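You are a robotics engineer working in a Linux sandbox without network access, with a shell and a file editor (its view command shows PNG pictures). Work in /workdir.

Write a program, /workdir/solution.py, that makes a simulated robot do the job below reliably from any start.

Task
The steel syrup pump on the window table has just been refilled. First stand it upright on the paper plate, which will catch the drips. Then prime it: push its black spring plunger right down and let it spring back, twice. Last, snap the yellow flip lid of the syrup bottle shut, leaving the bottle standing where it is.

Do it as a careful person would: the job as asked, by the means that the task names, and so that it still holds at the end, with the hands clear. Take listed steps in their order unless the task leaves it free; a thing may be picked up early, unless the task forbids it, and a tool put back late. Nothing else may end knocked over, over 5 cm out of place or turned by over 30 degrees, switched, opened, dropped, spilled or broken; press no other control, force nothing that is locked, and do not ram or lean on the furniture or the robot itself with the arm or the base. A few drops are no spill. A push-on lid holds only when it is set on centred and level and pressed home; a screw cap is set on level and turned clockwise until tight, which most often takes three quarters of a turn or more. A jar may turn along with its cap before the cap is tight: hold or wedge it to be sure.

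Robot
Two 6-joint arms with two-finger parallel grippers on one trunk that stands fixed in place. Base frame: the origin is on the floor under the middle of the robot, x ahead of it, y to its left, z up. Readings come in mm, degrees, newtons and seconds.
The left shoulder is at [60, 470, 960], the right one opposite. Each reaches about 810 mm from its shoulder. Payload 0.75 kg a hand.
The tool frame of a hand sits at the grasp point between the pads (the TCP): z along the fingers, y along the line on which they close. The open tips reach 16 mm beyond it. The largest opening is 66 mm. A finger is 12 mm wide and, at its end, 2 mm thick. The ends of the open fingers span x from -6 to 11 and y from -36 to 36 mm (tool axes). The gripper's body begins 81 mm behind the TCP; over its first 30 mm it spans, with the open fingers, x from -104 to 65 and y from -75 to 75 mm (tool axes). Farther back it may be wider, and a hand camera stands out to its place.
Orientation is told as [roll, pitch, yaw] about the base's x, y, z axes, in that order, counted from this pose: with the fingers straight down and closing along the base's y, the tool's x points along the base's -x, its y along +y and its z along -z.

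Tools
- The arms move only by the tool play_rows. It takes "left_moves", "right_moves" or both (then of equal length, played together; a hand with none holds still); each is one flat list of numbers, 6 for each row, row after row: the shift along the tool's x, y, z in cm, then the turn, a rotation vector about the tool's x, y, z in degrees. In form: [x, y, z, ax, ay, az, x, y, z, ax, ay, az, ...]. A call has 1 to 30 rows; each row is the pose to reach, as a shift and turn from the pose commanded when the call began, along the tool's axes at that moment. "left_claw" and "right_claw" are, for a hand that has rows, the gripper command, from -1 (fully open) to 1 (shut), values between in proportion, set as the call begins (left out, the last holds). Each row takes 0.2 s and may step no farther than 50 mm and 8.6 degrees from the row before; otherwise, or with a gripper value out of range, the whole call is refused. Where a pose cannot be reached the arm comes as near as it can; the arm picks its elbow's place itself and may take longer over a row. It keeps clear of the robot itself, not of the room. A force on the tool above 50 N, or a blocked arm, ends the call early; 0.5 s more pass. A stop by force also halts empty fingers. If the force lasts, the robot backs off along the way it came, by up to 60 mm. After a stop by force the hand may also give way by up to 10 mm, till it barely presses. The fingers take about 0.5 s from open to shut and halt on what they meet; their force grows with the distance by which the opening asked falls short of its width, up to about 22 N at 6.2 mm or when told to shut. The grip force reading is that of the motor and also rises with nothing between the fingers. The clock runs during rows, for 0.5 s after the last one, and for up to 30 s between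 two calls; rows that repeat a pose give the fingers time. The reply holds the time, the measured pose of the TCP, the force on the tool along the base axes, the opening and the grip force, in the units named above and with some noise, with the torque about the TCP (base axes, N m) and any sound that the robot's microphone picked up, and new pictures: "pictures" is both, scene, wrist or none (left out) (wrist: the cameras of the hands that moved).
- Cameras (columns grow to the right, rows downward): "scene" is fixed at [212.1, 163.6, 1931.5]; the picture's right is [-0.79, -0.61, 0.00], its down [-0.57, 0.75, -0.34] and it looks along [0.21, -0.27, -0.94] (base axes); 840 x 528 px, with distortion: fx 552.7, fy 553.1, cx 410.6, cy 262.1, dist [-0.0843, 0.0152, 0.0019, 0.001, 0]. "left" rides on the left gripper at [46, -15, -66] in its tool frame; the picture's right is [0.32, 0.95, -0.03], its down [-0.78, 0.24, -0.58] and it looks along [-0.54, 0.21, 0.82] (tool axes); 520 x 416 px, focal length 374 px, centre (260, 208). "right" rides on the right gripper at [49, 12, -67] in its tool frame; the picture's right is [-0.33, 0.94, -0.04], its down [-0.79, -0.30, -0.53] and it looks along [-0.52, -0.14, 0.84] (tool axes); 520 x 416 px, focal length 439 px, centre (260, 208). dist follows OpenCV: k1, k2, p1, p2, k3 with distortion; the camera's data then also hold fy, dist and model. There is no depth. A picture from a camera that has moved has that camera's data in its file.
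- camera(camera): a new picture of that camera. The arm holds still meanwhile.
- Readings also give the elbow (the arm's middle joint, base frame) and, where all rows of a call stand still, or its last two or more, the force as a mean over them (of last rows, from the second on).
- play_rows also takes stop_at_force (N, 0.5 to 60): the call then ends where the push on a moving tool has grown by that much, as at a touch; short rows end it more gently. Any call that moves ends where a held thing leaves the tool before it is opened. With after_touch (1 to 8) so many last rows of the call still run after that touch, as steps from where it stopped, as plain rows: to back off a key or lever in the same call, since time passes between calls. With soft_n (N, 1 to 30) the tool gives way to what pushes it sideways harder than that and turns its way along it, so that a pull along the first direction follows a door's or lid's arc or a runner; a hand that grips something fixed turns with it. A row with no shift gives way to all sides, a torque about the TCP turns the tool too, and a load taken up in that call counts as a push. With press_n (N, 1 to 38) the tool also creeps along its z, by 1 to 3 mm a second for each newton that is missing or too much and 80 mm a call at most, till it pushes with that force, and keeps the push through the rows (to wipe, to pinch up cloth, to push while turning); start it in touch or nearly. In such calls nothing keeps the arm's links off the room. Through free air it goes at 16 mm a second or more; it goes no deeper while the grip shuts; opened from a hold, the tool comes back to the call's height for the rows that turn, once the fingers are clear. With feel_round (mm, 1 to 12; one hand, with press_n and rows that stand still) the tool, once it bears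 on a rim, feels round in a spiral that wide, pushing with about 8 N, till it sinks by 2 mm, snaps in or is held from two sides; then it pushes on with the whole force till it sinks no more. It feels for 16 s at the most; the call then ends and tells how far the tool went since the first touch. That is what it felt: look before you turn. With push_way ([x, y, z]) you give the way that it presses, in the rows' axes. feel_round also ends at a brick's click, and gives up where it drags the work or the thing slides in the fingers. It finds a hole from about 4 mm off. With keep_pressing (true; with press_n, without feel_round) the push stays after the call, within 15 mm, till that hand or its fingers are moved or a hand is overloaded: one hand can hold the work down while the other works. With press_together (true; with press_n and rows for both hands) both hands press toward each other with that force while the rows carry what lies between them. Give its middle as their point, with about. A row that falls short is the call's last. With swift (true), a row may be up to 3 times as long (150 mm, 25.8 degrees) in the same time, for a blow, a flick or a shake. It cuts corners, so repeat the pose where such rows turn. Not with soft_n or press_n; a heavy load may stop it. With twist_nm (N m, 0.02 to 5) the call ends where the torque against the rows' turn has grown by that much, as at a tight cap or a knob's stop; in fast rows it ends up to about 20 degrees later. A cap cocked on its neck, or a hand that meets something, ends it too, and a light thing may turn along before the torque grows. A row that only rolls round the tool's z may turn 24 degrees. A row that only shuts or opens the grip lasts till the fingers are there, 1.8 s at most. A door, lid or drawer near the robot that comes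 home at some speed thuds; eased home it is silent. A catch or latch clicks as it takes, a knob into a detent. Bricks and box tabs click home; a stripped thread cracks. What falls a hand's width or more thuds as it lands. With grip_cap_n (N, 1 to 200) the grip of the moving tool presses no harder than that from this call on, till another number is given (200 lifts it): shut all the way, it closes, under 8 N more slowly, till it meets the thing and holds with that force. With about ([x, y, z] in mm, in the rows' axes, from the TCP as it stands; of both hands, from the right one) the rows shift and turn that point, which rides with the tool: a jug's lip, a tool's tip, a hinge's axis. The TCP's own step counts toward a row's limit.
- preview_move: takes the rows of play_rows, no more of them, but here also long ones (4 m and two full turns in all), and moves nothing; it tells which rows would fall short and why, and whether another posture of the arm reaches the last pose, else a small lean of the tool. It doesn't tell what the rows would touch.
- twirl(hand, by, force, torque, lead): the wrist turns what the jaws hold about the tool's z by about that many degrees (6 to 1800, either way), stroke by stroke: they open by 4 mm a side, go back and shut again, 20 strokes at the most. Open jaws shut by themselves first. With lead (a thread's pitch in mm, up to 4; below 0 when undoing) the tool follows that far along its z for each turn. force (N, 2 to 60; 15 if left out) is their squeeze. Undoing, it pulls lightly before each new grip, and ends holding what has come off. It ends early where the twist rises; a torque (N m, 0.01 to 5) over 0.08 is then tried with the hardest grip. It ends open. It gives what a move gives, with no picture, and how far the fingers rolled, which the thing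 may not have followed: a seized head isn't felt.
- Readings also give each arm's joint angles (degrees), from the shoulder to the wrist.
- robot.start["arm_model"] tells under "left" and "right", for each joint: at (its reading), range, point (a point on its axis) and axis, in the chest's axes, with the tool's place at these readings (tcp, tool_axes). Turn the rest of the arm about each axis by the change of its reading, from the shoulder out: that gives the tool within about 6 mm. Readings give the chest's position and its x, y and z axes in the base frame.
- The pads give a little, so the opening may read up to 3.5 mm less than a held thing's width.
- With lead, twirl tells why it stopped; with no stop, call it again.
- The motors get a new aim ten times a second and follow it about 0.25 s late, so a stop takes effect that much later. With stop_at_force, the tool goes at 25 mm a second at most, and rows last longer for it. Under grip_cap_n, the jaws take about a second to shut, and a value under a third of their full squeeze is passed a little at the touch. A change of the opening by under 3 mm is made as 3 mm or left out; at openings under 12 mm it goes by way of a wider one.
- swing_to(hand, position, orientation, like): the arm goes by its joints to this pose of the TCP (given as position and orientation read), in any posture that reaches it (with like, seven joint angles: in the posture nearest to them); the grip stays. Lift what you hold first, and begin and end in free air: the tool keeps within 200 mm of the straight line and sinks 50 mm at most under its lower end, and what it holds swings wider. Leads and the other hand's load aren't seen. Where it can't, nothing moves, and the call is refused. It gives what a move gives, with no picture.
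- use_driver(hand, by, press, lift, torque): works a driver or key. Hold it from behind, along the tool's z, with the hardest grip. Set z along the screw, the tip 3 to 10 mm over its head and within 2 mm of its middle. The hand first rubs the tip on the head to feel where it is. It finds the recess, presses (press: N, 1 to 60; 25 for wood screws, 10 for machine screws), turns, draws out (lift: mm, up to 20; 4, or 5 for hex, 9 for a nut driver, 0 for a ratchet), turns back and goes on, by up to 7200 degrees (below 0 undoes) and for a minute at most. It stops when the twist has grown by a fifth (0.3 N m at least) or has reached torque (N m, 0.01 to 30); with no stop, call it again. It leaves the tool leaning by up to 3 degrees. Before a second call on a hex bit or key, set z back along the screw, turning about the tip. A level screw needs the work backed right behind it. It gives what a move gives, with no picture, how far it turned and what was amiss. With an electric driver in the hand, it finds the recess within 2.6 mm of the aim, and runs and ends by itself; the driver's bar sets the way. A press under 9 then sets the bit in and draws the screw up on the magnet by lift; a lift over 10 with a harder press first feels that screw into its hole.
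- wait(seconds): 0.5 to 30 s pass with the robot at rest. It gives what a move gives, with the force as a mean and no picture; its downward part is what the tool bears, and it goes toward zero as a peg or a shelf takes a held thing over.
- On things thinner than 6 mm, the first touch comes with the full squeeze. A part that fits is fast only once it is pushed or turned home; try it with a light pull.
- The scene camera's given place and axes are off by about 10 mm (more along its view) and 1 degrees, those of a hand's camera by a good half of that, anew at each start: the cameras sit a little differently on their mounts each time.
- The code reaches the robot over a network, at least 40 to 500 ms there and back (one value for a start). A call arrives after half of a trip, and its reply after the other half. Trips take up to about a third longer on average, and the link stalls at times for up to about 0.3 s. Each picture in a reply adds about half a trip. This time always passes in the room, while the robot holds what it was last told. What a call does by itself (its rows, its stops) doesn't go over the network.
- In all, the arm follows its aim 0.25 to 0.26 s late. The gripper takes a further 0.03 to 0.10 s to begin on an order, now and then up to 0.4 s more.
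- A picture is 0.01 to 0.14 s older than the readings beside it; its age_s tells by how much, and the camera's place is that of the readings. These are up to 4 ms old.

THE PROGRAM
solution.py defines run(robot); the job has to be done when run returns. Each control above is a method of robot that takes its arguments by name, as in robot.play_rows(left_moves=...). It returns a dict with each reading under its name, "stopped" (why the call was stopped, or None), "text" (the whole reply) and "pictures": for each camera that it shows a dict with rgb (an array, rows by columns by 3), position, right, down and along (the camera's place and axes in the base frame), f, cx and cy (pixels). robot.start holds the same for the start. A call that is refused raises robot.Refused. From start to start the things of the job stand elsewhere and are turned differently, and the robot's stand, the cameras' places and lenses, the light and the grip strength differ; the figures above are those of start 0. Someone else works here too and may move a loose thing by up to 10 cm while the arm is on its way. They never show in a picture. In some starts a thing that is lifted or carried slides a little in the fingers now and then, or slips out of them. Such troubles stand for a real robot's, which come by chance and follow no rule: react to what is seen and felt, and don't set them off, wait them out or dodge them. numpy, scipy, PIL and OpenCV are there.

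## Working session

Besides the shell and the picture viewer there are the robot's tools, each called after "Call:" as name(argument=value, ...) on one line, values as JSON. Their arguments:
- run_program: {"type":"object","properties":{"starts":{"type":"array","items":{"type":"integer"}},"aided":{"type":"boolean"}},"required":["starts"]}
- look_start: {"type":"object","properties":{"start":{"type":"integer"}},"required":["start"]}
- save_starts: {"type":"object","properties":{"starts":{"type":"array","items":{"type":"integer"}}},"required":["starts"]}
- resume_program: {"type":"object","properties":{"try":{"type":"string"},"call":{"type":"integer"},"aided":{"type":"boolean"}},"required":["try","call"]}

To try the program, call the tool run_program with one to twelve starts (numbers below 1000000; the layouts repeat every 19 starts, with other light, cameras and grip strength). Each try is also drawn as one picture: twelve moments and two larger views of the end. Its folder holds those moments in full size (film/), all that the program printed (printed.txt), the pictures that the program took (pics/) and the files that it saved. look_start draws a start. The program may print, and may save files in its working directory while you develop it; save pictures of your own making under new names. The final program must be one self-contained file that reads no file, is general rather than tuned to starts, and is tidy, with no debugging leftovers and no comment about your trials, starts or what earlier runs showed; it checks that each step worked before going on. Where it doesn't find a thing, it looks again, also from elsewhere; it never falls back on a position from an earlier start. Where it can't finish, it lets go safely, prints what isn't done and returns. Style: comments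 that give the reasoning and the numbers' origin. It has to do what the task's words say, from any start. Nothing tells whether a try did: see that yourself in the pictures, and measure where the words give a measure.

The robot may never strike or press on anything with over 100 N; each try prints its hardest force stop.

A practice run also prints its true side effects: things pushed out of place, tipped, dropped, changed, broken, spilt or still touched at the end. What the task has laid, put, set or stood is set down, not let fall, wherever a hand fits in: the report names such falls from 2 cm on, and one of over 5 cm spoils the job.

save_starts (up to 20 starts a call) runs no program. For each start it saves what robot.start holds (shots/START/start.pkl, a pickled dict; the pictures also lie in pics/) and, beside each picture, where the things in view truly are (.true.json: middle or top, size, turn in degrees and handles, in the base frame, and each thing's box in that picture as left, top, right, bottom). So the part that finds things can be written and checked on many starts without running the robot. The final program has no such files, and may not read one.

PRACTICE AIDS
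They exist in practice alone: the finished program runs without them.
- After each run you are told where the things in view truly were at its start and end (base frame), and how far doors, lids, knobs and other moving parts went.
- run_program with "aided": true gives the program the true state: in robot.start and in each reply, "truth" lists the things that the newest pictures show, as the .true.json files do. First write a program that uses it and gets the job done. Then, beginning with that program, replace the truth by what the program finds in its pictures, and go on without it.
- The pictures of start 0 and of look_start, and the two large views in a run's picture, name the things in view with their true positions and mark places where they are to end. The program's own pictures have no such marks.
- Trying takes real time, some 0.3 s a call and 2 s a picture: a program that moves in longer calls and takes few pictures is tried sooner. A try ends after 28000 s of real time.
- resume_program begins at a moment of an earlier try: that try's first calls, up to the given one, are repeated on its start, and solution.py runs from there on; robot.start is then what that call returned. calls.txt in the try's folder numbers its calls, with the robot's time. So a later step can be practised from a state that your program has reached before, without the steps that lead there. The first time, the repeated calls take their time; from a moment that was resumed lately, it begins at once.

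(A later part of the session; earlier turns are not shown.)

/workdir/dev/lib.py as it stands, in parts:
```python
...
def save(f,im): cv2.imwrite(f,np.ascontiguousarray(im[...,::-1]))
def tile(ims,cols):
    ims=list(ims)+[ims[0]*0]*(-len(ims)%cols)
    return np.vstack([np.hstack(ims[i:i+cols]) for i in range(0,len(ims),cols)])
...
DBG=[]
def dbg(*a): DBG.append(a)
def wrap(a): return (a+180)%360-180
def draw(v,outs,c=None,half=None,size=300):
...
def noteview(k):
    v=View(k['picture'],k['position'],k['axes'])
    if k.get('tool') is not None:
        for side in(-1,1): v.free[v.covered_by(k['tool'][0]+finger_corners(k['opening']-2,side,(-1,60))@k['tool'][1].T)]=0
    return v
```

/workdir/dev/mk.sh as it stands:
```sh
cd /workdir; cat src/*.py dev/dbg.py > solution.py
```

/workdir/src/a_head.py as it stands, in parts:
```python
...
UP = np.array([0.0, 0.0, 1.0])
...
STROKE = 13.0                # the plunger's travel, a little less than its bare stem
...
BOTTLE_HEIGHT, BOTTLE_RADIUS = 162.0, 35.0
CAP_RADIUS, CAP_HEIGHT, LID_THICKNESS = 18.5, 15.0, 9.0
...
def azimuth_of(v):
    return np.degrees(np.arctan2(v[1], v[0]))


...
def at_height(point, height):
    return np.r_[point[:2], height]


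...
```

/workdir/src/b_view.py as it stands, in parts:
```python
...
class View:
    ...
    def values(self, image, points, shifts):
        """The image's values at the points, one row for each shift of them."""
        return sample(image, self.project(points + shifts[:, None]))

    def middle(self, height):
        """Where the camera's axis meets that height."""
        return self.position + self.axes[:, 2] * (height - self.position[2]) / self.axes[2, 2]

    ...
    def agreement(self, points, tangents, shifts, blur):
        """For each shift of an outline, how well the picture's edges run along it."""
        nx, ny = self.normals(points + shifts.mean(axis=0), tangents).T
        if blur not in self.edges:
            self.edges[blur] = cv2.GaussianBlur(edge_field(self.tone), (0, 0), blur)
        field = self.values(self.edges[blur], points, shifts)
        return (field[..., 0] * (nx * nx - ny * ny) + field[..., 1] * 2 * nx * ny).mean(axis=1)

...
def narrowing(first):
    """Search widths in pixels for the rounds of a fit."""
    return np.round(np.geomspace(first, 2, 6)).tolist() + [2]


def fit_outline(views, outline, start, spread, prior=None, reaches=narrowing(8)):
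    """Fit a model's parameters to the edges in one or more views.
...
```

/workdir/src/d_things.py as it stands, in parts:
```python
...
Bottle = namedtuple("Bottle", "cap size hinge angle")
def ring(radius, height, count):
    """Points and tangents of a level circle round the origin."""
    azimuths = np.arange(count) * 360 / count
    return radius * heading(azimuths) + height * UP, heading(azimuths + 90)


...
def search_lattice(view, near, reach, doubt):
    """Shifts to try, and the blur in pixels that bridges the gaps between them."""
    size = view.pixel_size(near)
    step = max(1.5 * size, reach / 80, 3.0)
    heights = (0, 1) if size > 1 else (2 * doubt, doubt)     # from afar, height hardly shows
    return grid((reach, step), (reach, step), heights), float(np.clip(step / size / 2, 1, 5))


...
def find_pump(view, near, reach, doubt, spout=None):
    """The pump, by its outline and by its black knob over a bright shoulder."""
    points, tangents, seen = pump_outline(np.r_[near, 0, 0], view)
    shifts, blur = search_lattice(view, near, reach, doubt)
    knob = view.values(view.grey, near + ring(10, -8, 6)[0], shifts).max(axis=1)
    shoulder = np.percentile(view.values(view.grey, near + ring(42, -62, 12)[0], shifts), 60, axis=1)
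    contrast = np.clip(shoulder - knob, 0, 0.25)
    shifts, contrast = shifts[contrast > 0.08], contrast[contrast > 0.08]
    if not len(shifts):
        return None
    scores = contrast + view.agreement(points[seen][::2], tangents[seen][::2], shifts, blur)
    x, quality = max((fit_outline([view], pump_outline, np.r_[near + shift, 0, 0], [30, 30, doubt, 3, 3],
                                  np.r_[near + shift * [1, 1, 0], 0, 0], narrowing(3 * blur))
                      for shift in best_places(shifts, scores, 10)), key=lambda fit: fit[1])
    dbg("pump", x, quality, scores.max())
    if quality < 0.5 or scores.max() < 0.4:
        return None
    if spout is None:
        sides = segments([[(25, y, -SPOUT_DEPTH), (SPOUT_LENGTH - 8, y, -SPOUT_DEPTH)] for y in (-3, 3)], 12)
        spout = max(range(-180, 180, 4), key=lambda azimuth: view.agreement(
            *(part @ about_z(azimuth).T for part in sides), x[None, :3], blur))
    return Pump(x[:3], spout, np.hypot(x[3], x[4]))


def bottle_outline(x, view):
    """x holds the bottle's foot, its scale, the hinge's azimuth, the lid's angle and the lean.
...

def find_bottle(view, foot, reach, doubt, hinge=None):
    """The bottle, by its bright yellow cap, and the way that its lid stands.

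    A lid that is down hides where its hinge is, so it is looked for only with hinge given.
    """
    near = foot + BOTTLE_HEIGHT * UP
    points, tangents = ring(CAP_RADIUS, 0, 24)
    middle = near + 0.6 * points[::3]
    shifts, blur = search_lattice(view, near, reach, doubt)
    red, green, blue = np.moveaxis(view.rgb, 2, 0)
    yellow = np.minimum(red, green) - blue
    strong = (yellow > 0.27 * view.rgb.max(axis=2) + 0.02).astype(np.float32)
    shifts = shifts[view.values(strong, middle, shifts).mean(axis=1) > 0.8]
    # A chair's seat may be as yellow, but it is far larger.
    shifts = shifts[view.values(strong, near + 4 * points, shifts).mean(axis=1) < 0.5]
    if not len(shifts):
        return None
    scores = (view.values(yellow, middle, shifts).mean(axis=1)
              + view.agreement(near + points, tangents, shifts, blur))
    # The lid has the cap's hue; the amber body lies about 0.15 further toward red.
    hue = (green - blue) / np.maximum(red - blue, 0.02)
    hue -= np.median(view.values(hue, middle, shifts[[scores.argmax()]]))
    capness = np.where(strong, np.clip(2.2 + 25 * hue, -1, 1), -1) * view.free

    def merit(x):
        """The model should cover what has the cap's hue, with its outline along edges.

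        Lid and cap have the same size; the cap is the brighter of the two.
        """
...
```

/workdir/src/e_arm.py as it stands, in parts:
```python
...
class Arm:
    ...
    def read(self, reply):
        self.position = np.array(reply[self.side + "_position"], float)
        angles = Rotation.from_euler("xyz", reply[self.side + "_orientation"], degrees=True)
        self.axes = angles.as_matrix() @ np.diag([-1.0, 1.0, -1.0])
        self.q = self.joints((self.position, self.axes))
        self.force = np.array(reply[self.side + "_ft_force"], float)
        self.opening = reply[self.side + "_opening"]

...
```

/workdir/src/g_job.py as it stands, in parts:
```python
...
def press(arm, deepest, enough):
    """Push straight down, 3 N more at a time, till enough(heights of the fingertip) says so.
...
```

```bash
cd /workdir && cat runs/013_start0/dbg.txt
```

```text
1.5 mount left [44.4 -15.6 -72.2] 0.98
5.6 mount right [45.2 9.9 -65.5] 0.99
8.3 travel right [0.0 -19.0 90.0 0.0 109.0 0.0] [[0 0] [160 8] [320 16] [500 25] [700 35]]
14.9 plate [534.4 -47.4 785.5] 1.0 1.0
14.9 pump [502.8 -277.3 999.2 -0.9 0.5] 0.82 0.64
14.9 bottle [341.2 26.1 765.5 1.0 -0.1 122.2 -0.2 -0.5] 0.94 2.02
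14.9 on plate 232.05 239.87
14.9 grip plan 20 ['right' 37.58 [23 12 7.74] 22.58 [37.3 30.3 99.7 156.3 44.6 17.9]]
14.9 travel right [-14.7 -14.8 137.2 95.2 59.4 59.3] [[0 0] [160 8] [320 16] [500 25] [700 35]]
25.4 pump [531.0 -253.8 1011.9 0.4 0.1] 0.84 0.56
25.4 plate [534.4 -47.4 785.5] 1.0 1.0
25.4 pump [502.8 -277.3 999.2 -0.9 0.5] 0.83 0.69
25.4 bottle [341.2 26.2 765.6 1.0 1.7 118.5 -0.2 -0.2] 0.92 2.03
30.6 pump [531.4 -257.5 1011.4 0.7 -0.2] 0.73 0.49
32.8 entry p [508.4 -281.8 969.2] e [-0.55 0.23 -0.4 -0.08] F [-12 -3 6] 66.1 | -0.0 [19.6 23.8 37.8] 0.0 0
35.0 at p [531.5 -255.4 969.7] e [-0.71 0.43 -0.58 0.13] F [-12 -5 3] 66.1 | -0.0 [-3.5 -2.6 37.3] 0.0 0
37.3 shut p [533.0 -256.0 970.1] e [-0.62 0.27 -0.26 0.02] F [-8 -5 5] 31.4 | -0.0 [-6.0 -2.0 36.9] 0.0 0
40.5 bear p [535.1 -252.0 1017.1] e [1.94 1.49 -1.48 -1.45] F [-11 -2 -13] 26.9 | -0.0 [-6.1 -2.0 27.9] 37.0 1
42.8 bear p [546.2 -224.5 1020.7] e [1.34 1.64 -0.86 -1.29] F [-19 -7 -13] 26.9 | -0.0 [-6.2 -1.5 27.3] 40.0 0
44.9 bear p [553.7 -192.6 1014.8] e [1.32 1.81 -0.91 -1.15] F [-20 -8 -12] 26.9 | -0.0 [-5.7 -1.4 27.2] 34.0 1
47.1 bear p [560.7 -160.6 1012.5] e [1.76 1.74 -0.82 -0.82] F [-19 -10 -13] 26.9 | -0.0 [-5.7 -1.4 27.5] 32.0 1
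49.2 bear p [563.0 -127.7 1014.9] e [1.73 1.69 -1.04 -1.07] F [-19 -12 -12] 26.9 | -0.0 [-6.0 -1.3 27.1] 34.0 1
51.6 bear p [561.2 -91.9 1013.8] e [1.87 1.78 -0.51 -1.07] F [-19 -13 -13] 26.9 | -0.0 [-6.2 -1.1 27.2] 33.0 1
53.8 bear p [557.8 -56.6 1014.5] e [2.0 1.6 -0.2 -1.4] F [-19 -15 -12] 26.9 | -0.0 [-5.8 -1.4 27.5] 34.0 1
55.9 bear p [551.4 -24.9 1014.1] e [1.96 1.79 -0.42 -1.42] F [-19 -17 -12] 26.9 | -0.0 [-5.4 -1.1 26.9] 33.0 1
55.9 plate [562.6 -23.8 798.2] 0.9 0.78
59.5 lowered p [553.2 -22.7 989.0] e [1.62 1.41 -0.55 -1.43] F [-12 -10 -8] 26.9 | -0.0 [-5.2 -0.3 27.0] 6.0 3
61.2 unloaded p [553.6 -24.5 988.3] e [-0.79 -0.26 -0.02 0.42] F [4 2 4] 26.9 | -0.0 [-5.6 -0.5 27.7] 7.0 2
63.4 opened p [554.0 -24.8 987.6] e [-0.79 -0.24 0.22 0.2] F [0 1 -2] 65.8 | -0.0 [-12.0 -6.2 26.4] 7.0 0
66.7 backed p [524.8 -62.9 995.4] e [1.9 -0.59 -0.6 -0.52] F [13 12 -7] 65.8 | -0.0 [17.2 31.9 18.6] 7.0 0
66.7 travel right [0.0 -19.0 90.0 0.0 109.0 0.0] [[6435 0] [3697 8] [3257 16] [3461 25] [3553 35]]
79.0 plate [562.8 -23.6 798.2] 1.0 0.91
79.0 pump [547.1 -24.9 1011.9 -1.1 0.1] 0.81 0.71
79.0 on plate 15.81 84.22
79.0 plunger plan right [-18 38 27.38 [48.4 30.6 66.1 -31.2 38.1 -139.2]]
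79.0 travel right [49.9 15.4 67.5 -25.9 51.0 -146.7] [[0 0] [160 8] [320 16] [500 25] [700 35]]
90.1 pump [544.3 -34.4 1008.4 0.4 0.3] 0.81 0.69
90.1 plate [562.8 -23.6 798.1] 0.97 0.86
90.1 pump [546.9 -24.7 1011.9 -1.2 -0.2] 0.76 0.67
90.1 bottle [369.4 49.6 778.2 1.0 2.6 118.1 0.1 -0.3] 0.96 2.2
95.0 pump [545.7 -34.3 1010.8 -0.0 0.5] 0.8 0.46
103.3 press 30.01 [-0.4 0.3] p [534.9 -39.8 1022.9] e [-1.16 -0.04 0.17 -0.29] F [-2 -1 7] 0.0 | 1.1 [7.1 8.8 -9.9] 7.0 0
104.5 press 28.55 [-0.6 0.1] p [534.7 -40.0 1021.4] e [-0.29 -0.61 -0.02 -0.11] F [10 10 8] 0.0 | 2.5 [7.3 9.0 -10.4] 7.0 0
105.8 press 27.25 [-0.7 0.1] p [534.6 -40.0 1020.1] e [-1.02 -1.2 -0.26 0.14] F [4 3 12] 0.0 | 3.5 [7.4 9.0 -10.1] 7.0 0
107.2 press 23.27 [-0.5 0.4] p [534.8 -39.7 1016.1] e [-1.74 -1.25 -0.36 -0.52] F [-2 -4 12] 0.0 | 7.3 [7.2 8.7 -10.1] 7.0 0
108.8 press 21.11 [0.7 -0.6] p [536.0 -40.7 1013.9] e [-4.0 -1.6 -1.1 -0.8] F [-1 0 26] 0.0 | 9.6 [6.0 9.7 -9.9] 7.0 0
109.9 press 19.37 [-0.2 0.0] p [535.1 -40.1 1012.2] e [-3.2 -2.0 -1.3 -1.0] F [6 8 25] 0.0 | 11.5 [6.9 9.1 -10.2] 7.0 0
111.3 press 18.25 [-0.3 -0.7] p [535.0 -40.8 1011.1] e [-4.0 -2.4 -1.1 -0.9] F [7 8 30] 0.0 | 12.7 [7.0 9.8 -10.1] 7.0 0
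112.8 press 17.99 [-0.6 -0.3] p [534.7 -40.4 1010.8] e [-6.5 -2.9 -1.6 -0.7] F [-9 -11 33] 0.0 | 13.0 [7.3 9.4 -9.8] 7.0 0
114.1 press 17.55 [-1.0 1.3] p [534.3 -38.8 1010.3] e [-7.4 -3.1 -2.3 -1.3] F [-1 4 46] 0.0 | 13.0 [7.7 7.8 -9.3] 7.0 0
119.6 released p [534.2 -40.4 1029.6] e [-0.72 -0.07 0.26 -0.18] F [0 3 5] 0.0 | -0.0 [7.8 9.4 -15.6] 7.0 0
123.7 pump [546.1 -35.0 1011.2 0.3 0.7] 0.77 0.4
```

View /workdir/runs/013_start0/film.png

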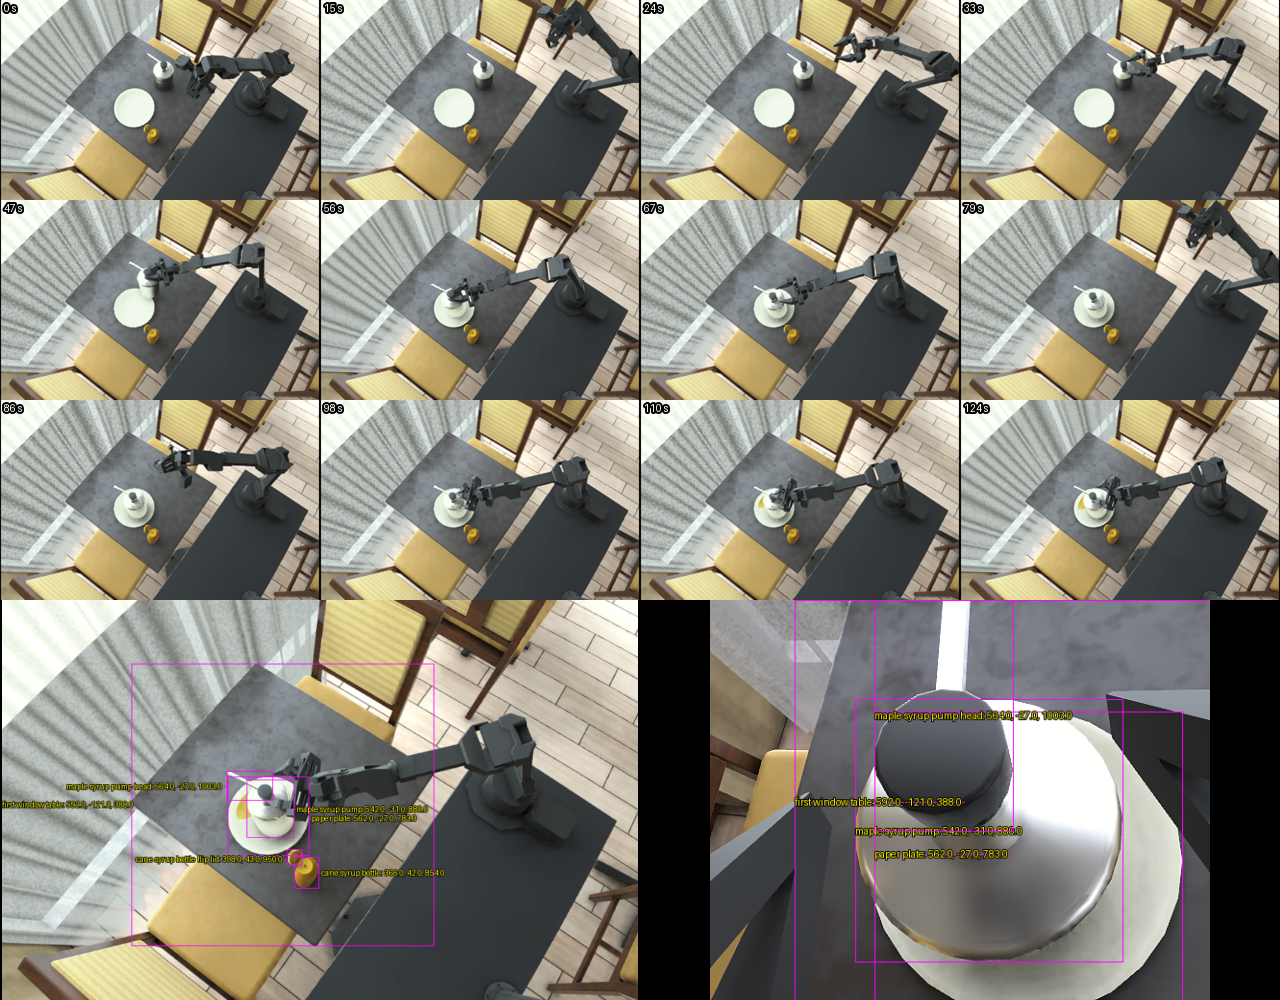

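```bash
cd /workdir && sed -i 's/if quality < 0.5 or scores.max() < 0.4:/if quality < 0.5 or quality + scores.max() < 1:/' src/d_things.py && sh dev/mk.sh && python - <<'E'
import pickle
L=pickle.load(open('runs/013_start0/log.pkl','rb'))
for t in L[0][2]['truth']: print(t)
print([k for k in L[0][2]])
print(L[0][2]['text'][:3000])
E
```

```text
{'name': 'maple syrup pump', 'centre': [528.0, -258.0, 873.0], 'size': [110.0, 110.0, 200.0], 'yaw': 90.0, 'tilt': 0, 'foot_top_z': [773.0, 973.0]}
{'name': 'paper plate', 'centre': [562.0, -27.0, 783.0], 'size': [228.0, 228.0, 20.0], 'yaw': 119.0, 'tilt': 0, 'foot_top_z': [773.0, 793.0]}
{'name': 'maple syrup pump head', 'centre': [550.0, -258.0, 996.0], 'handles': [[528.0, -258.0, 1007.0]], 'moves': 'slides', 'axis': [0.0, 0.0, -1.0], 'now': -0.0, 'shut_open': [0.0, 13.0]}
{'name': 'cane syrup bottle flip lid', 'centre': [398.0, 43.0, 950.0], 'handles': [[407.0, 43.0, 968.0]], 'moves': 'turns', 'axis': [-0.03, 1.0, 0.0], 'pivot': [385.0, 42.0, 936.0], 'now': 124.0, 'shut_open': [0.0, 150.0]}
{'name': 'cane syrup bottle', 'centre': [366.0, 42.0, 854.0], 'size': [70.0, 45.0, 162.0], 'yaw': -88.0, 'tilt': 0, 'foot_top_z': [773.0, 935.0]}
['stopped', 'text', 'time_s', 'left_position', 'left_orientation', 'left_ft_force', 'left_moment', 'left_opening', 'left_grip_force', 'left_joint angles', 'left_elbow', 'right_position', 'right_orientation', 'right_ft_force', 'right_moment', 'right_opening', 'right_grip_force', 'right_joint angles', 'right_elbow', 'chest position', 'chest axes', 'truth', 'pictures', 'arm_model']
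time_s: 0.0
left_position: [300.7, 469.8, 1160.4]
left_orientation: [0.0, 0.4, 0.0]
left_ft_force: [0.3, -0.1, -0.2]
left_moment: [-0.04, -0.07, -0.01]
left_opening: 66.1
left_grip_force: 0.2
left_joint angles: [0.1, -19.1, 0.0, 90.2, 0.0, 109.3, 0.0]
left_elbow: [18.0, 470.0, 1263.0]
right_position: [302.4, -185.3, 1164.2]
right_orientation: [-0.5, 0.5, 0.1]
right_ft_force: [0.3, -0.1, 0.7]
right_moment: [0.03, -0.1, 0.0]
right_opening: 66.1
right_grip_force: 0.1
right_joint angles: [49.6, 7.7, 0.0, 59.9, 0.1, 113.2, 49.5]
right_elbow: [123.9, -394.9, 1248.8]
chest position: [0.1, 0.1, 959.9]
chest axes: [[1.0, 0.0, 0.0], [0.0, 1.0, 0.0], [0.0, 0.0, 1.0]]
```

Call:
run_program(starts=[0], aided=true)

```text
start 0: the program crashed; ended at 117 s after 56 calls; force stops 1, the hardest at 50 N; side effects: maple pump head was pressed out of turn; the hand isn't clear of maple pump head; picture: runs/014_start0/film.png
truly, at the start (base frame, mm): maple syrup pump middle [528.0, -258.0, 873.0], turned 90.0 degrees; paper plate middle [562.0, -27.0, 783.0], turned 119.0 degrees; maple syrup pump head middle [550.0, -258.0, 996.0], slid to -0.0 (shut 0.0, open 13.0); cane syrup bottle flip lid middle [398.0, 43.0, 950.0], turned to 124.0 degrees (shut 0.0, open 150.0); cane syrup bottle middle [366.0, 42.0, 854.0], turned -88.0 degrees
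truly, at the end (base frame, mm): maple syrup pump middle [541.0, -29.0, 880.0], turned 98.0 degrees; paper plate middle [562.0, -27.0, 783.0], turned 119.0 degrees; maple syrup pump head middle [563.0, -26.0, 1003.0], slid to -0.0 (shut 0.0, open 13.0); cane syrup bottle flip lid middle [398.0, 43.0, 950.0], turned to 124.1 degrees (shut 0.0, open 150.0); cane syrup bottle middle [366.0, 42.0, 854.0], turned -88.0 degrees; first window table middle [592.0, -121.0, 388.0], turned -88.0 degrees
truly, parts that move: maple syrup pump head slides from 0 (shut) to 13 (open) mm: -0 at the start, -0 to 13 on the way, -0 at the end; cane syrup bottle flip lid turns from 0 (shut) to 150 (open) degrees: 124 at the start, 124 to 124.1 on the way, 124.1 at the end
Traceback (most recent call last):
  File "solution.py", line 1185, in run
    try: _run(_Log(robot))
         ~~~~^^^^^^^^^^^^^
  File "solution.py", line 1140, in run
    prime_pump(table, strokes)
    ~~~~~~~~~~^^^^^^^^^^^^^^^^
  File "solution.py", line 1053, in prime_pump
    heights = press(arm, top[2] - STROKE - 15, lambda h: False)
  File "solution.py", line 1014, in press
    arm.follow([arm.joints((at_height(start, arm.position[2] - 1), axes))], push=3)
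    ~~~~~~~~~~^^^^^^^^^^^^^^^^^^^^^^^^^^^^^^^^^^^^^^^^^^^^^^^^^^^^^^^^^^^^^^^^^^^^^
  File "solution.py", line 615, in follow
    self.play(between(self.aim, poses[0], 12) + poses[1:] + poses[-1:])
    ~~~~~~~~~^^^^^^^^^^^^^^^^^^^^^^^^^^^^^^^^^^^^^^^^^^^^^^^^^^^^^^^^^^
  File "solution.py", line 599, in play
    raise Stopped(reply["stopped"])
<run_path>.Stopped: stopped in row 3 (right hand): the force on the tool passed its limit at 50 N (the readings are from after the stop); the commanded pose is now the measured one
```

```bash
cd /workdir && tail -22 runs/014_start0/dbg.txt; ls runs/014_start0; cat start0/pics/000_scene.json | head -c 1500
```

```text
67.2 travel right [0.0 -19.0 90.0 0.0 109.0 0.0] [[6502 0] [3628 8] [3209 16] [3412 25] [3508 35]]
79.4 plate [562.9 -23.6 798.3] 1.0 0.9
79.4 pump [546.7 -23.5 1012.0 -1.2 0.3] 0.81 0.68
79.4 on plate 16.22 83.97
79.4 plunger plan right [-18 38 27.38 [48.5 30.7 65.8 -31.2 38.2 -139.3]]
79.4 travel right [50.0 15.5 67.2 -25.8 51.1 -146.7] [[0 0] [160 8] [320 16] [500 25] [700 35]]
90.6 pump [542.6 -33.5 1009.7 0.2 0.2] 0.86 0.69
90.6 plate [562.9 -23.6 798.3] 0.96 0.85
90.6 pump [546.5 -23.5 1012.0 -1.2 0.1] 0.78 0.68
90.6 bottle [369.5 49.6 778.3 1.0 2.6 118.2 0.1 -0.2] 0.95 2.19
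95.3 pump [544.9 -33.2 1011.5 -0.1 0.5] 0.78 0.48
102.4 press 29.59 [-0.3 -0.9] p [534.9 -40.2 1023.2] e [-1.31 0.32 0.0 -0.38] F [-2 -1 6] 0.0 | 0.9 [6.1 11.2 -10.2] 7.0 0
103.6 press 28.09 [-0.1 -1.3] p [535.1 -40.6 1021.7] e [-0.45 -0.38 0.26 0.14] F [8 10 8] 0.0 | 2.4 [5.9 11.6 -10.7] 7.0 0
104.9 press 26.95 [0.2 -1.3] p [535.4 -40.6 1020.5] e [-1.25 -0.88 0.04 0.35] F [4 4 12] 0.0 | 3.1 [5.6 11.6 -9.5] 7.0 0
106.2 press 24.69 [1.0 -0.4] p [536.2 -39.7 1018.2] e [-1.83 -1.43 -0.5 0.24] F [1 1 16] 0.0 | 5.5 [4.8 10.7 -10.2] 7.0 0
107.6 press 21.59 [0.1 1.3] p [535.3 -38.0 1015.1] e [-2.4 -1.9 -0.5 -0.3] F [7 10 20] 0.0 | 8.4 [5.7 9.0 -10.1] 7.0 0
108.9 press 18.11 [0.2 -0.2] p [535.4 -39.5 1011.6] e [-3.1 -1.8 -1.0 -1.1] F [12 14 27] 0.0 | 11.8 [5.6 10.5 -9.6] 7.0 0
110.5 press 16.81 [-0.6 0.3] p [534.6 -39.0 1010.3] e [-5.7 -1.9 -1.0 -1.7] F [8 10 37] 0.0 | 13.0 [6.4 10.0 -9.3] 7.0 0
111.6 press 16.79 [-0.1 -0.4] p [535.1 -39.7 1010.3] e [-6.6 -1.6 -1.2 -1.9] F [-13 -15 30] 0.0 | 13.0 [5.9 10.7 -9.3] 7.0 0
112.9 press 17.07 [0.1 -1.6] p [535.3 -40.9 1010.6] e [-7.5 -3.0 -1.5 -1.3] F [-10 -12 39] 0.0 | 13.0 [5.7 11.9 -9.6] 7.0 0
114.2    !! {'stopped': 'stopped in row 3 (right hand): the force on the tool passed its limit at 50 N (the readings are from after the stop);
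116.9 released p [534.7 -38.5 1031.4] e [1.4 0.27 0.3 0.38] F [0 0 -4] 0.0 | -0.0 [6.3 9.5 -17.4] 7.0 0
calls.txt
dbg.txt
film
film.png
log.pkl
pics
printed.txt
solution.py
{"position": [212.1, 163.6, 1931.5], "right": [-0.7939, -0.608, 0.0], "down": [-0.5722, 0.7471, -0.3382], "along": [0.2056, -0.2685, -0.9411], "f": 552.7, "cx": 410.6, "cy": 262.1, "fy": 553.1, "dist": [-0.0843, 0.0152, 0.0019, 0.001, 0], "model": "radial", "age_s": 0.077}
```

View /workdir/start0/pics/000_scene.png

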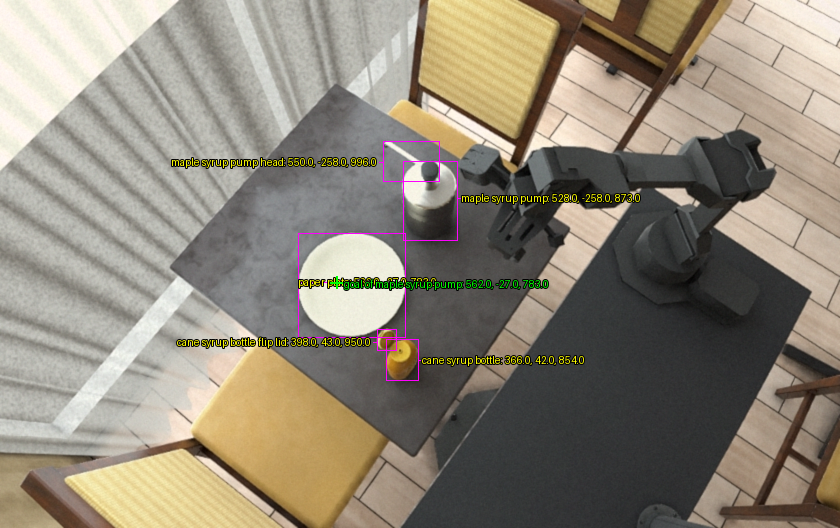

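```bash
cd /workdir && python - <<'E'
import re
p='src/g_job.py'; s=open(p).read()
s=s.replace("heights = press(arm, top[2] - STROKE - 15, lambda h: False)",
"heights = press(arm, top[2] - STROKE - 15, lambda h: len(h) > 2 and h[-3] - h[-1] < 0.9 and h[-1] < top[2] - STROKE / 2)")
s=s.replace("at_height(start, arm.position[2] - 1), axes))], push=3)","at_height(start, arm.position[2] - 2), axes))], push=2.5)")
open(p,'w').write(s)
E
sh dev/mk.sh
```

```text
(no output)
```

Call:
run_program(starts=[0], aided=true)

```text
start 0: the program crashed; ended at 223 s after 112 calls; force stops 0; side effects: none; picture: runs/015_start0/film.png
truly, at the start (base frame, mm): maple syrup pump middle [528.0, -258.0, 873.0], turned 90.0 degrees; paper plate middle [562.0, -27.0, 783.0], turned 119.0 degrees; maple syrup pump head middle [550.0, -258.0, 996.0], slid to -0.0 (shut 0.0, open 13.0); cane syrup bottle flip lid middle [398.0, 43.0, 950.0], turned to 124.0 degrees (shut 0.0, open 150.0); cane syrup bottle middle [366.0, 42.0, 854.0], turned -88.0 degrees
truly, at the end (base frame, mm): maple syrup pump middle [538.0, -33.0, 880.0], turned 98.0 degrees; paper plate middle [562.0, -27.0, 783.0], turned 119.0 degrees; maple syrup pump head middle [560.0, -30.0, 1003.0], slid to -0.0 (shut 0.0, open 13.0); cane syrup bottle flip lid middle [370.0, 40.0, 947.0], turned to 24.5 degrees (shut 0.0, open 150.0); cane syrup bottle middle [368.0, 40.0, 854.0], turned -93.0 degrees
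truly, parts that move: maple syrup pump head slides from 0 (shut) to 13 (open) mm: -0 at the start, -0 to 13 on the way, -0 at the end; cane syrup bottle flip lid turns from 0 (shut) to 150 (open) degrees: 124 at the start, 24.5 to 124.1 on the way, 24.5 at the end
Traceback (most recent call last):
  File "solution.py", line 1185, in run
    try: _run(_Log(robot))
         ~~~~^^^^^^^^^^^^^
  File "solution.py", line 1141, in run
    shut_lid(table)
    ~~~~~~~~^^^^^^^
  File "solution.py", line 1126, in shut_lid
    measure_bottle(table, arm, axes, NEAR + 20, 25)
    ~~~~~~~~~~~~~~^^^^^^^^^^^^^^^^^^^^^^^^^^^^^^^^^
  File "solution.py", line 1100, in measure_bottle
    raise Trouble("the bottle is not where it was seen")
<run_path>.Trouble: the bottle is not where it was seen
```

```bash
cd /workdir && tail -n +24 runs/015_start0/dbg.txt | cut -c1-170
cat > dev/v5.py <<'E'
# usage: v5.py run idx...  -> tile of hand/scene views noted in the log
exec(open('/workdir/dev/lib.py').read())
ims=[]
for a in sys.argv[1:]:
    if '_start' in a:
        L=pickle.load(open(f'/workdir/runs/{a}/log.pkl','rb')); N=[k for n,k,o in L if n=='note' and k['tag']=='hand']
        print(a,[(i,k['t']) for i,k in enumerate(N)])
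    else: ims.append(N[int(a)]['picture']['rgb'])
save('/workdir/pics/v5.png',tile(ims,min(3,len(ims))))
E
python dev/v5.py 015_start0 -3 -2 -1
```

```text
54.3 bear p [559.7 -56.6 1015.0] e [2.1 1.4 -0.7 -1.2] F [-19 -13 -14] 26.6 | -0.0 [-4.7 0.6 27.0] 31.0 3
56.4 bear p [550.2 -23.8 1014.7] e [2.1 1.7 -0.5 -1.2] F [-20 -17 -13] 26.6 | -0.0 [-5.2 0.8 26.3] 31.0 2
56.4 plate [562.6 -23.8 798.3] 0.89 0.76
59.8 lowered p [551.7 -21.5 990.7] e [1.53 1.32 -0.66 -1.28] F [-13 -12 -9] 26.6 | -0.0 [-4.7 0.5 26.3] 5.0 4
61.6 unloaded p [551.5 -22.5 990.0] e [-0.94 -0.31 -0.51 0.19] F [1 2 8] 26.6 | -0.0 [-4.5 0.5 27.0] 6.0 4
64.2 opened p [551.5 -22.5 989.6] e [-0.92 -0.31 -0.54 0.15] F [0 0 -1] 65.8 | -0.0 [-13.5 -10.5 24.4] 7.0 0
67.6 backed p [522.1 -59.6 996.9] e [2.0 -0.6 -0.1 -0.5] F [13 10 -7] 65.8 | -0.0 [15.9 26.6 17.1] 7.0 0
67.6 travel right [0.0 -19.0 90.0 0.0 109.0 0.0] [[6733 0] [3709 8] [3271 16] [3475 25] [3566 35]]
79.9 plate [562.9 -23.6 798.3] 0.98 0.92
79.9 pump [543.7 -27.3 1011.9 -1.0 -0.0] 0.74 0.67
79.9 on plate 19.55 80.48
79.9 plunger plan right [-18 38 27.38 [48.5 29.7 67.6 -31.7 37.6 -138.6]]
79.9 travel right [50.0 14.5 68.8 -26.1 50.7 -146.4] [[0 0] [160 8] [320 16] [500 25] [700 35]]
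91.1 pump [540.7 -36.7 1008.1 0.6 -0.1] 0.81 0.67
91.1 plate [562.9 -23.5 798.3] 0.97 0.85
91.1 pump [543.7 -27.2 1011.9 -1.1 -0.1] 0.74 0.66
91.1 bottle [369.5 49.6 778.4 1.0 2.4 118.3 0.0 -0.2] 0.98 2.21
96.2 pump [542.0 -37.1 1010.8 0.1 0.4] 0.8 0.46
103.0 press 30.29 [-0.5 0.3] p [531.5 -43.7 1023.2] e [-0.93 -0.2 0.38 -0.04] F [1 4 8] 0.0 | 0.8 [6.5 10.7 -10.2] 7.0 0
104.1 press 28.0 [0.2 -0.8] p [532.2 -44.8 1020.8] e [-0.0 -0.47 0.02 -0.14] F [11 11 6] 0.0 | 2.8 [5.8 11.8 -9.8] 7.0 0
105.7 press 25.3 [0.4 -0.2] p [532.4 -44.2 1018.1] e [-2.1 -0.9 -0.3 -0.2] F [-3 -5 12] 0.0 | 5.7 [5.6 11.2 -10.1] 7.0 0
106.8 press 25.1 [0.4 0.0] p [532.4 -44.0 1017.9] e [-1.17 -1.68 -0.32 0.09] F [8 9 16] 0.0 | 5.8 [5.6 11.0 -9.9] 7.0 0
108.1 press 22.44 [-0.9 0.3] p [531.1 -43.7 1015.2] e [-2.0 -1.5 -0.7 -0.6] F [3 4 16] 0.0 | 8.2 [6.9 10.7 -10.2] 7.0 0
109.7 press 20.62 [0.7 0.0] p [532.7 -44.0 1013.4] e [-4.2 -1.2 -0.7 -1.1] F [-14 -14 19] 0.0 | 10.2 [5.3 11.0 -10.4] 7.0 0
111.1 press 17.48 [0.5 -0.5] p [532.5 -44.5 1010.3] e [-4.8 -2.3 -0.7 -1.0] F [-2 0 30] 0.0 | 13.0 [5.5 11.5 -9.3] 7.0 0
112.4 press 17.78 [1.0 -0.9] p [533.0 -44.9 1010.5] e [-5.6 -2.7 -1.4 -1.2] F [3 4 36] 0.0 | 13.0 [5.0 11.9 -9.5] 7.0 0
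113.8 press 17.66 [-0.3 0.4] p [531.7 -43.6 1010.4] e [-6.4 -3.1 -2.2 -1.3] F [-7 -8 35] 0.0 | 13.0 [6.3 10.6 -9.4] 7.0 0
118.8 released p [531.5 -43.5 1032.1] e [-0.54 0.5 0.11 -0.05] F [-14 -15 -4] 0.0 | -0.0 [6.5 10.5 -18.1] 7.0 0
123.2 pump [541.6 -37.2 1011.4 0.2 0.2] 0.66 0.42
131.2 press 29.46 [0.3 -1.2] p [531.8 -43.2 1022.9] e [-0.75 -0.37 -0.14 -0.11] F [0 2 8] 0.0 | 1.0 [6.2 10.2 -9.9] 7.0 0
132.5 press 26.78 [0.6 -0.1] p [532.1 -42.1 1020.2] e [-1.19 -1.09 -0.14 0.13] F [-5 -4 8] 0.0 | 3.5 [5.9 9.1 -10.2] 7.0 0
133.8 press 25.4 [-0.2 -1.0] p [531.3 -43.0 1018.8] e [-0.49 -1.23 0.44 -0.2] F [10 13 12] 0.0 | 4.9 [6.7 10.0 -9.8] 7.0 0
135.4 press 22.86 [0.9 -2.6] p [532.4 -44.6 1016.2] e [-3.0 -1.0 -0.4 -0.7] F [-2 -4 17] 0.0 | 7.4 [5.6 11.6 -10.2] 7.0 0
136.6 press 21.46 [0.5 -1.4] p [532.0 -43.4 1014.8] e [-3.8 -0.4 -1.3 -0.9] F [-10 -12 17] 0.0 | 8.7 [6.0 10.4 -9.8] 7.0 0
137.9 press 19.72 [-1.3 0.4] p [530.2 -41.6 1013.1] e [-4.6 -1.4 -1.6 -0.9] F [-4 -4 26] 0.0 | 10.6 [7.8 8.6 -10.1] 7.0 0
139.3 press 17.3 [-1.3 2.3] p [530.2 -39.7 1010.7] e [-5.1 -2.0 -0.9 -1.1] F [-14 -16 25] 0.0 | 12.9 [7.8 6.7 -9.7] 7.0 0
140.5 press 17.2 [-0.7 1.1] p [530.8 -40.9 1010.6] e [-4.2 -2.7 -0.3 -0.9] F [4 7 30] 0.0 | 12.8 [7.2 7.9 -9.6] 7.0 0
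141.8 press 16.98 [1.2 0.0] p [532.7 -42.0 1010.2] e [-4.9 -2.8 -1.8 -1.6] F [12 13 36] 0.0 | 13.0 [5.3 9.0 -9.2] 7.0 0
146.7 released p [532.3 -43.3 1030.4] e [-0.43 -0.26 0.84 -0.23] F [-3 -2 4] 0.0 | -0.0 [5.7 10.3 -16.4] 7.0 0
150.7 pump [542.4 -36.6 1011.4 -0.2 0.6] 0.76 0.4
150.7 travel right [0.0 -19.0 90.0 0.0 109.0 0.0] [[8580 0] [1157 8] [1072 16] [1261 25] [1420 35]]
163.4 bottle [366.5 40.2 774.5 1.0 2.7 118.3 0.1 -0.2] 0.95 2.14
163.4 lid plan left [-75 30 39.03 [-45.7 10.2 114.9 -95.2 22.9 -70.3]]
163.4 travel left [-33.6 -9.1 117.7 -64.5 36.8 -98.9] [[0 0] [160 8] [320 16] [500 25] [700 35]]
173.7 bottle [366.7 38.4 775.2 1.0 3.6 123.1 -0.3 -0.4] 0.89 2.14
173.7 Lseen [366.7 38.4 939.5] p [366.7 140.8 1079.8] e [-0.47 0.75 1.02 -0.41] F [-11 5 -5] 66.1 | 124.1 [366.0 42.0] 935.0 0 -88.0
177.4 bottle [368.6 40.6 775.1 1.0 3.4 124.1 -0.3 -0.4] 0.91 2.14
177.4 Lseen [368.6 40.6 938.6] p [373.6 85.9 1002.2] e [-0.36 0.47 1.26 -0.35] F [-8 9 1] 66.1 | 124.1 [366.0 42.0] 935.0 0 -88.0
182.8 Lsweep [-0.92 -1.57 -0.8] p [413.4 90.4 981.9] e [-0.07 0.25 1.02 -0.72] F [-12 5 0] 0.0 | 124.1 [366.0 42.0] 935.0 0 -88.0
185.1 Lsweep [1.48 1.83 1.0] p [415.8 93.8 943.7] e [-0.21 -0.34 0.56 -0.62] F [2 -2 5] 0.0 | 124.1 [366.0 42.0] 935.0 0 -88.0
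187.5 Lsweep [1.39 1.33 -1.0] p [427.9 55.2 941.7] e [-0.05 0.43 0.34 -0.15] F [-8 11 2] 0.0 | 124.1 [367.0 40.0] 935.0 0 -92.0
190.8 Lsweep [-0.76 0.11 -1.83] p [414.3 53.3 955.1] e [2.1 -0.3 0.7 -0.1] F [11 -6 -5] 0.0 | 90.7 [368.0 40.0] 935.0 0 -93.0
192.3 Lsweep [0.6 0.4 2.8] p [406.6 53.1 971.3] e [1.83 -0.48 1.34 0.18] F [14 -8 -4] 0.0 | 83.9 [368.0 40.0] 935.0 0 -93.0
193.8 Lsweep [0.25 -0.28 -0.34] p [393.1 51.6 974.9] e [1.96 -0.52 1.22 0.32] F [12 -9 -4] 0.0 | 59.5 [368.0 40.0] 935.0 0 -93.0
195.4 Lsweep [0.06 -0.3 0.69] p [378.2 50.7 976.5] e [1.93 -0.57 1.14 0.33] F [12 -9 -4] 0.0 | 43.9 [368.0 40.0] 935.0 0 -93.0
197.0 Lsweep [-0.24 0.6 -0.14] p [364.3 50.8 970.0] e [1.8 -0.21 -0.19 0.11] F [13 -10 -4] 0.0 | 25.0 [368.0 40.0] 935.0 0 -93.0
202.6 bottle [370.5 68.3 769.2 0.9 3.8 3.3 -0.1 0.3] 0.52 1.37
202.6 Lseen [370.5 68.3 920.6] p [372.1 86.9 1001.4] e [1.61 -0.25 0.47 -0.35] F [10 -8 -2] 66.1 | 24.5 [368.0 40.0] 935.0 0 -93.0
209.6 press 27.31 [-1.7 0.7] p [362.6 82.0 946.3] e [-0.46 -0.2 0.89 -0.68] F [1 -3 4] 0.0 | 24.5 [368.0 40.0] 935.0 0 -93.0
210.7 press 20.06 [-0.8 1.0] p [363.5 82.3 939.1] e [-0.5 -0.6 2.6 -0.4] F [1 -3 6] 0.0 | 24.5 [368.0 40.0] 935.0 0 -93.0
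212.0 press 9.93 [1.0 3.2] p [365.3 84.5 928.9] e [-0.4 -0.19 0.59 -0.59] F [3 -2 5] 0.0 | 24.5 [368.0 40.0] 935.0 0 -93.0
213.1 press 1.85 [0.4 1.2] p [364.7 82.5 920.8] e [-0.31 0.57 -0.42 -0.58] F [-4 4 5] 0.0 | 24.5 [368.0 40.0] 935.0 0 -93.0
214.5 press -8.22 [-2.1 2.5] p [362.2 83.8 910.9] e [-0.36 -0.2 0.79 -0.7] F [2 -2 5] 0.0 | 24.5 [368.0 40.0] 935.0 0 -93.0
218.4 released p [365.7 82.0 954.8] e [1.79 -0.55 1.28 -0.11] F [12 -8 -4] 0.0 | 24.5 [368.0 40.0] 935.0 0 -93.0
222.2 bottle [371.8 44.5 773.5 1.0 3.1 3.6 0.1 0.1] 0.52 1.0
015_start0 [(0, 25.8), (1, 31.1), (2, 35.7), (3, 91.1), (4, 96.2), (5, 123.2), (6, 150.7), (7, 173.7), (8, 177.4), (9, 202.6), (10, 222.2)]
```

View /workdir/pics/v5.png

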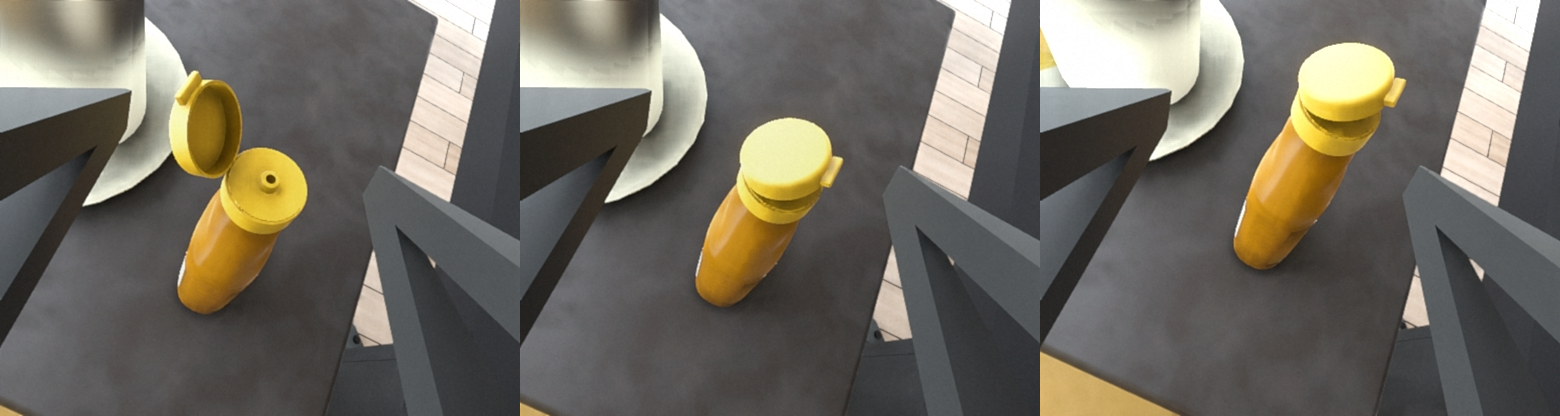

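```bash
cd /workdir && python - <<'E'
p='src/d_things.py'; s=open(p).read()
s=s.replace('''def find_bottle(view, foot, reach, doubt, hinge=None):''','''def yellowness(view):
    """How yellow each pixel is, and whether that is strong enough for the bottle."""
    red, green, blue = np.moveaxis(view.rgb, 2, 0)
    yellow = np.minimum(red, green) - blue
    return yellow, (yellow > 0.27 * view.rgb.max(axis=2) + 0.02).astype(np.float32)


def track_bottle(view, last, reach, doubt):
    """From close by, a bottle that was seen before; its lid may stand at any angle."""
    foot = last.cap - last.size * BOTTLE_HEIGHT * UP
    shifts, blur = search_lattice(view, last.cap, reach, doubt)
    collar = last.cap + ring(0.6 * CAP_RADIUS, -5, 8)[0]
    shifts = shifts[view.values(yellowness(view)[0], collar, shifts).min(axis=1) > 0.1]
    if not len(shifts):
        return None
    starts = []
    for turned, angle in itertools.product((-12, 0, 12), range(0, 151, 10)):
        lid = [last.size, last.hinge + turned, angle, 0, 0]
        points, tangents, seen = bottle_outline(np.r_[foot, lid], view)
        scores = view.agreement(points[seen], tangents[seen], shifts, blur)
        starts.append((scores.max(), np.r_[foot + shifts[scores.argmax()], lid]))
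    starts.sort(key=lambda start: -start[0])
    x, quality = max((fit_outline([view], bottle_outline, start, [30, 30, doubt, doubt / 200, 12, 12, 2, 2],
                                  np.r_[start[:2], foot[2], last.size, last.hinge, start[5:]], narrowing(3 * blur))
                      for _, start in starts[:6]), key=lambda fit: fit[1])
    dbg("track", x, x[3], quality, starts[0][0])
    return Bottle(x[:3] + x[3] * BOTTLE_HEIGHT * UP, *x[3:6]) if quality > 0.6 else None


def find_bottle(view, foot, reach, doubt, hinge=None):''')
s=s.replace('''    red, green, blue = np.moveaxis(view.rgb, 2, 0)
    yellow = np.minimum(red, green) - blue
    strong = (yellow > 0.27 * view.rgb.max(axis=2) + 0.02).astype(np.float32)
    shifts =''','''    yellow, strong = yellowness(view)
    shifts =''')
s=s.replace('''    hue = (green - blue) / np''','''    red, green, blue = np.moveaxis(view.rgb, 2, 0)
    hue = (green - blue) / np''')
open(p,'w').write(s)
E
cat > dev/v6.py <<'E'
# track_bottle on all hand views of the lid step
exec(open('/workdir/dev/lib.py').read())
import time
ims=[]
for a in sys.argv[1:]:
    L=pickle.load(open(f'{a}/log.pkl','rb')); last=None
    for k in [k for n,k,o in L if n=='note' and k['tag']=='hand']:
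        b,l=k['truth']['cane syrup bottle'],k['truth']['cane syrup bottle flip lid']
        if not b or not l: continue
        cap=np.r_[b['centre'][:2],b['foot_top_z'][1]]; v=noteview(k)
        if np.linalg.norm(v.middle(cap[2])-cap)>75 or np.linalg.norm(v.position-cap)>300: continue
        first=last is None
        if first: last=Bottle(cap+[9,-12,6],1.0,azimuth_of(l['axis'])-90+9,120)
        DBG.clear(); t0=time.time(); r=track_bottle(v,last,70 if first else 20,8 if first else 3)
        if not DBG: print(a,k['t'],'none'); continue
        d=DBG[-1]; x=d[1]
        print(a[5:],k['t'],'err',x[:3]+x[3]*162*UP-cap,'size %.2f/%.2f hinge %.0f angle %.0f/%.0f q %.2f s %.2f'%(x[3],b['size'][2]/162,wrap(x[4]-azimuth_of(l['axis'])+90),x[5],l['now'],d[3],d[4]),x[6:],round(time.time()-t0,1))
        P,_,seen=bottle_outline(x,v); ims.append(draw(v,[P[seen]],cap+10*UP,55,300))
        last=r or last
save('/workdir/pics/v6.png',tile(ims[-20:],min(5,len(ims))))
E
python dev/v6.py runs/015_start0
```

```text
015_start0 173.7 err [ 0.69 -1.91  6.97] size 1.00/1.00 hinge 2 angle 123/124 q 0.90 s 0.51 [-0.25 -0.34] 0.3
015_start0 177.4 err [ 2.8  -0.12  5.56] size 1.00/1.00 hinge 2 angle 123/124 q 0.89 s 0.50 [-0.19 -0.14] 0.2
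015_start0 202.6 err [ 2.65 -0.47  4.14] size 0.99/1.00 hinge 7 angle 24/24 q 0.81 s 0.46 [-0.46 -0.2 ] 0.3
015_start0 222.2 err [3.86 0.4  5.56] size 1.00/1.00 hinge 8 angle 24/24 q 0.84 s 0.43 [-0.09  0.14] 0.3
```

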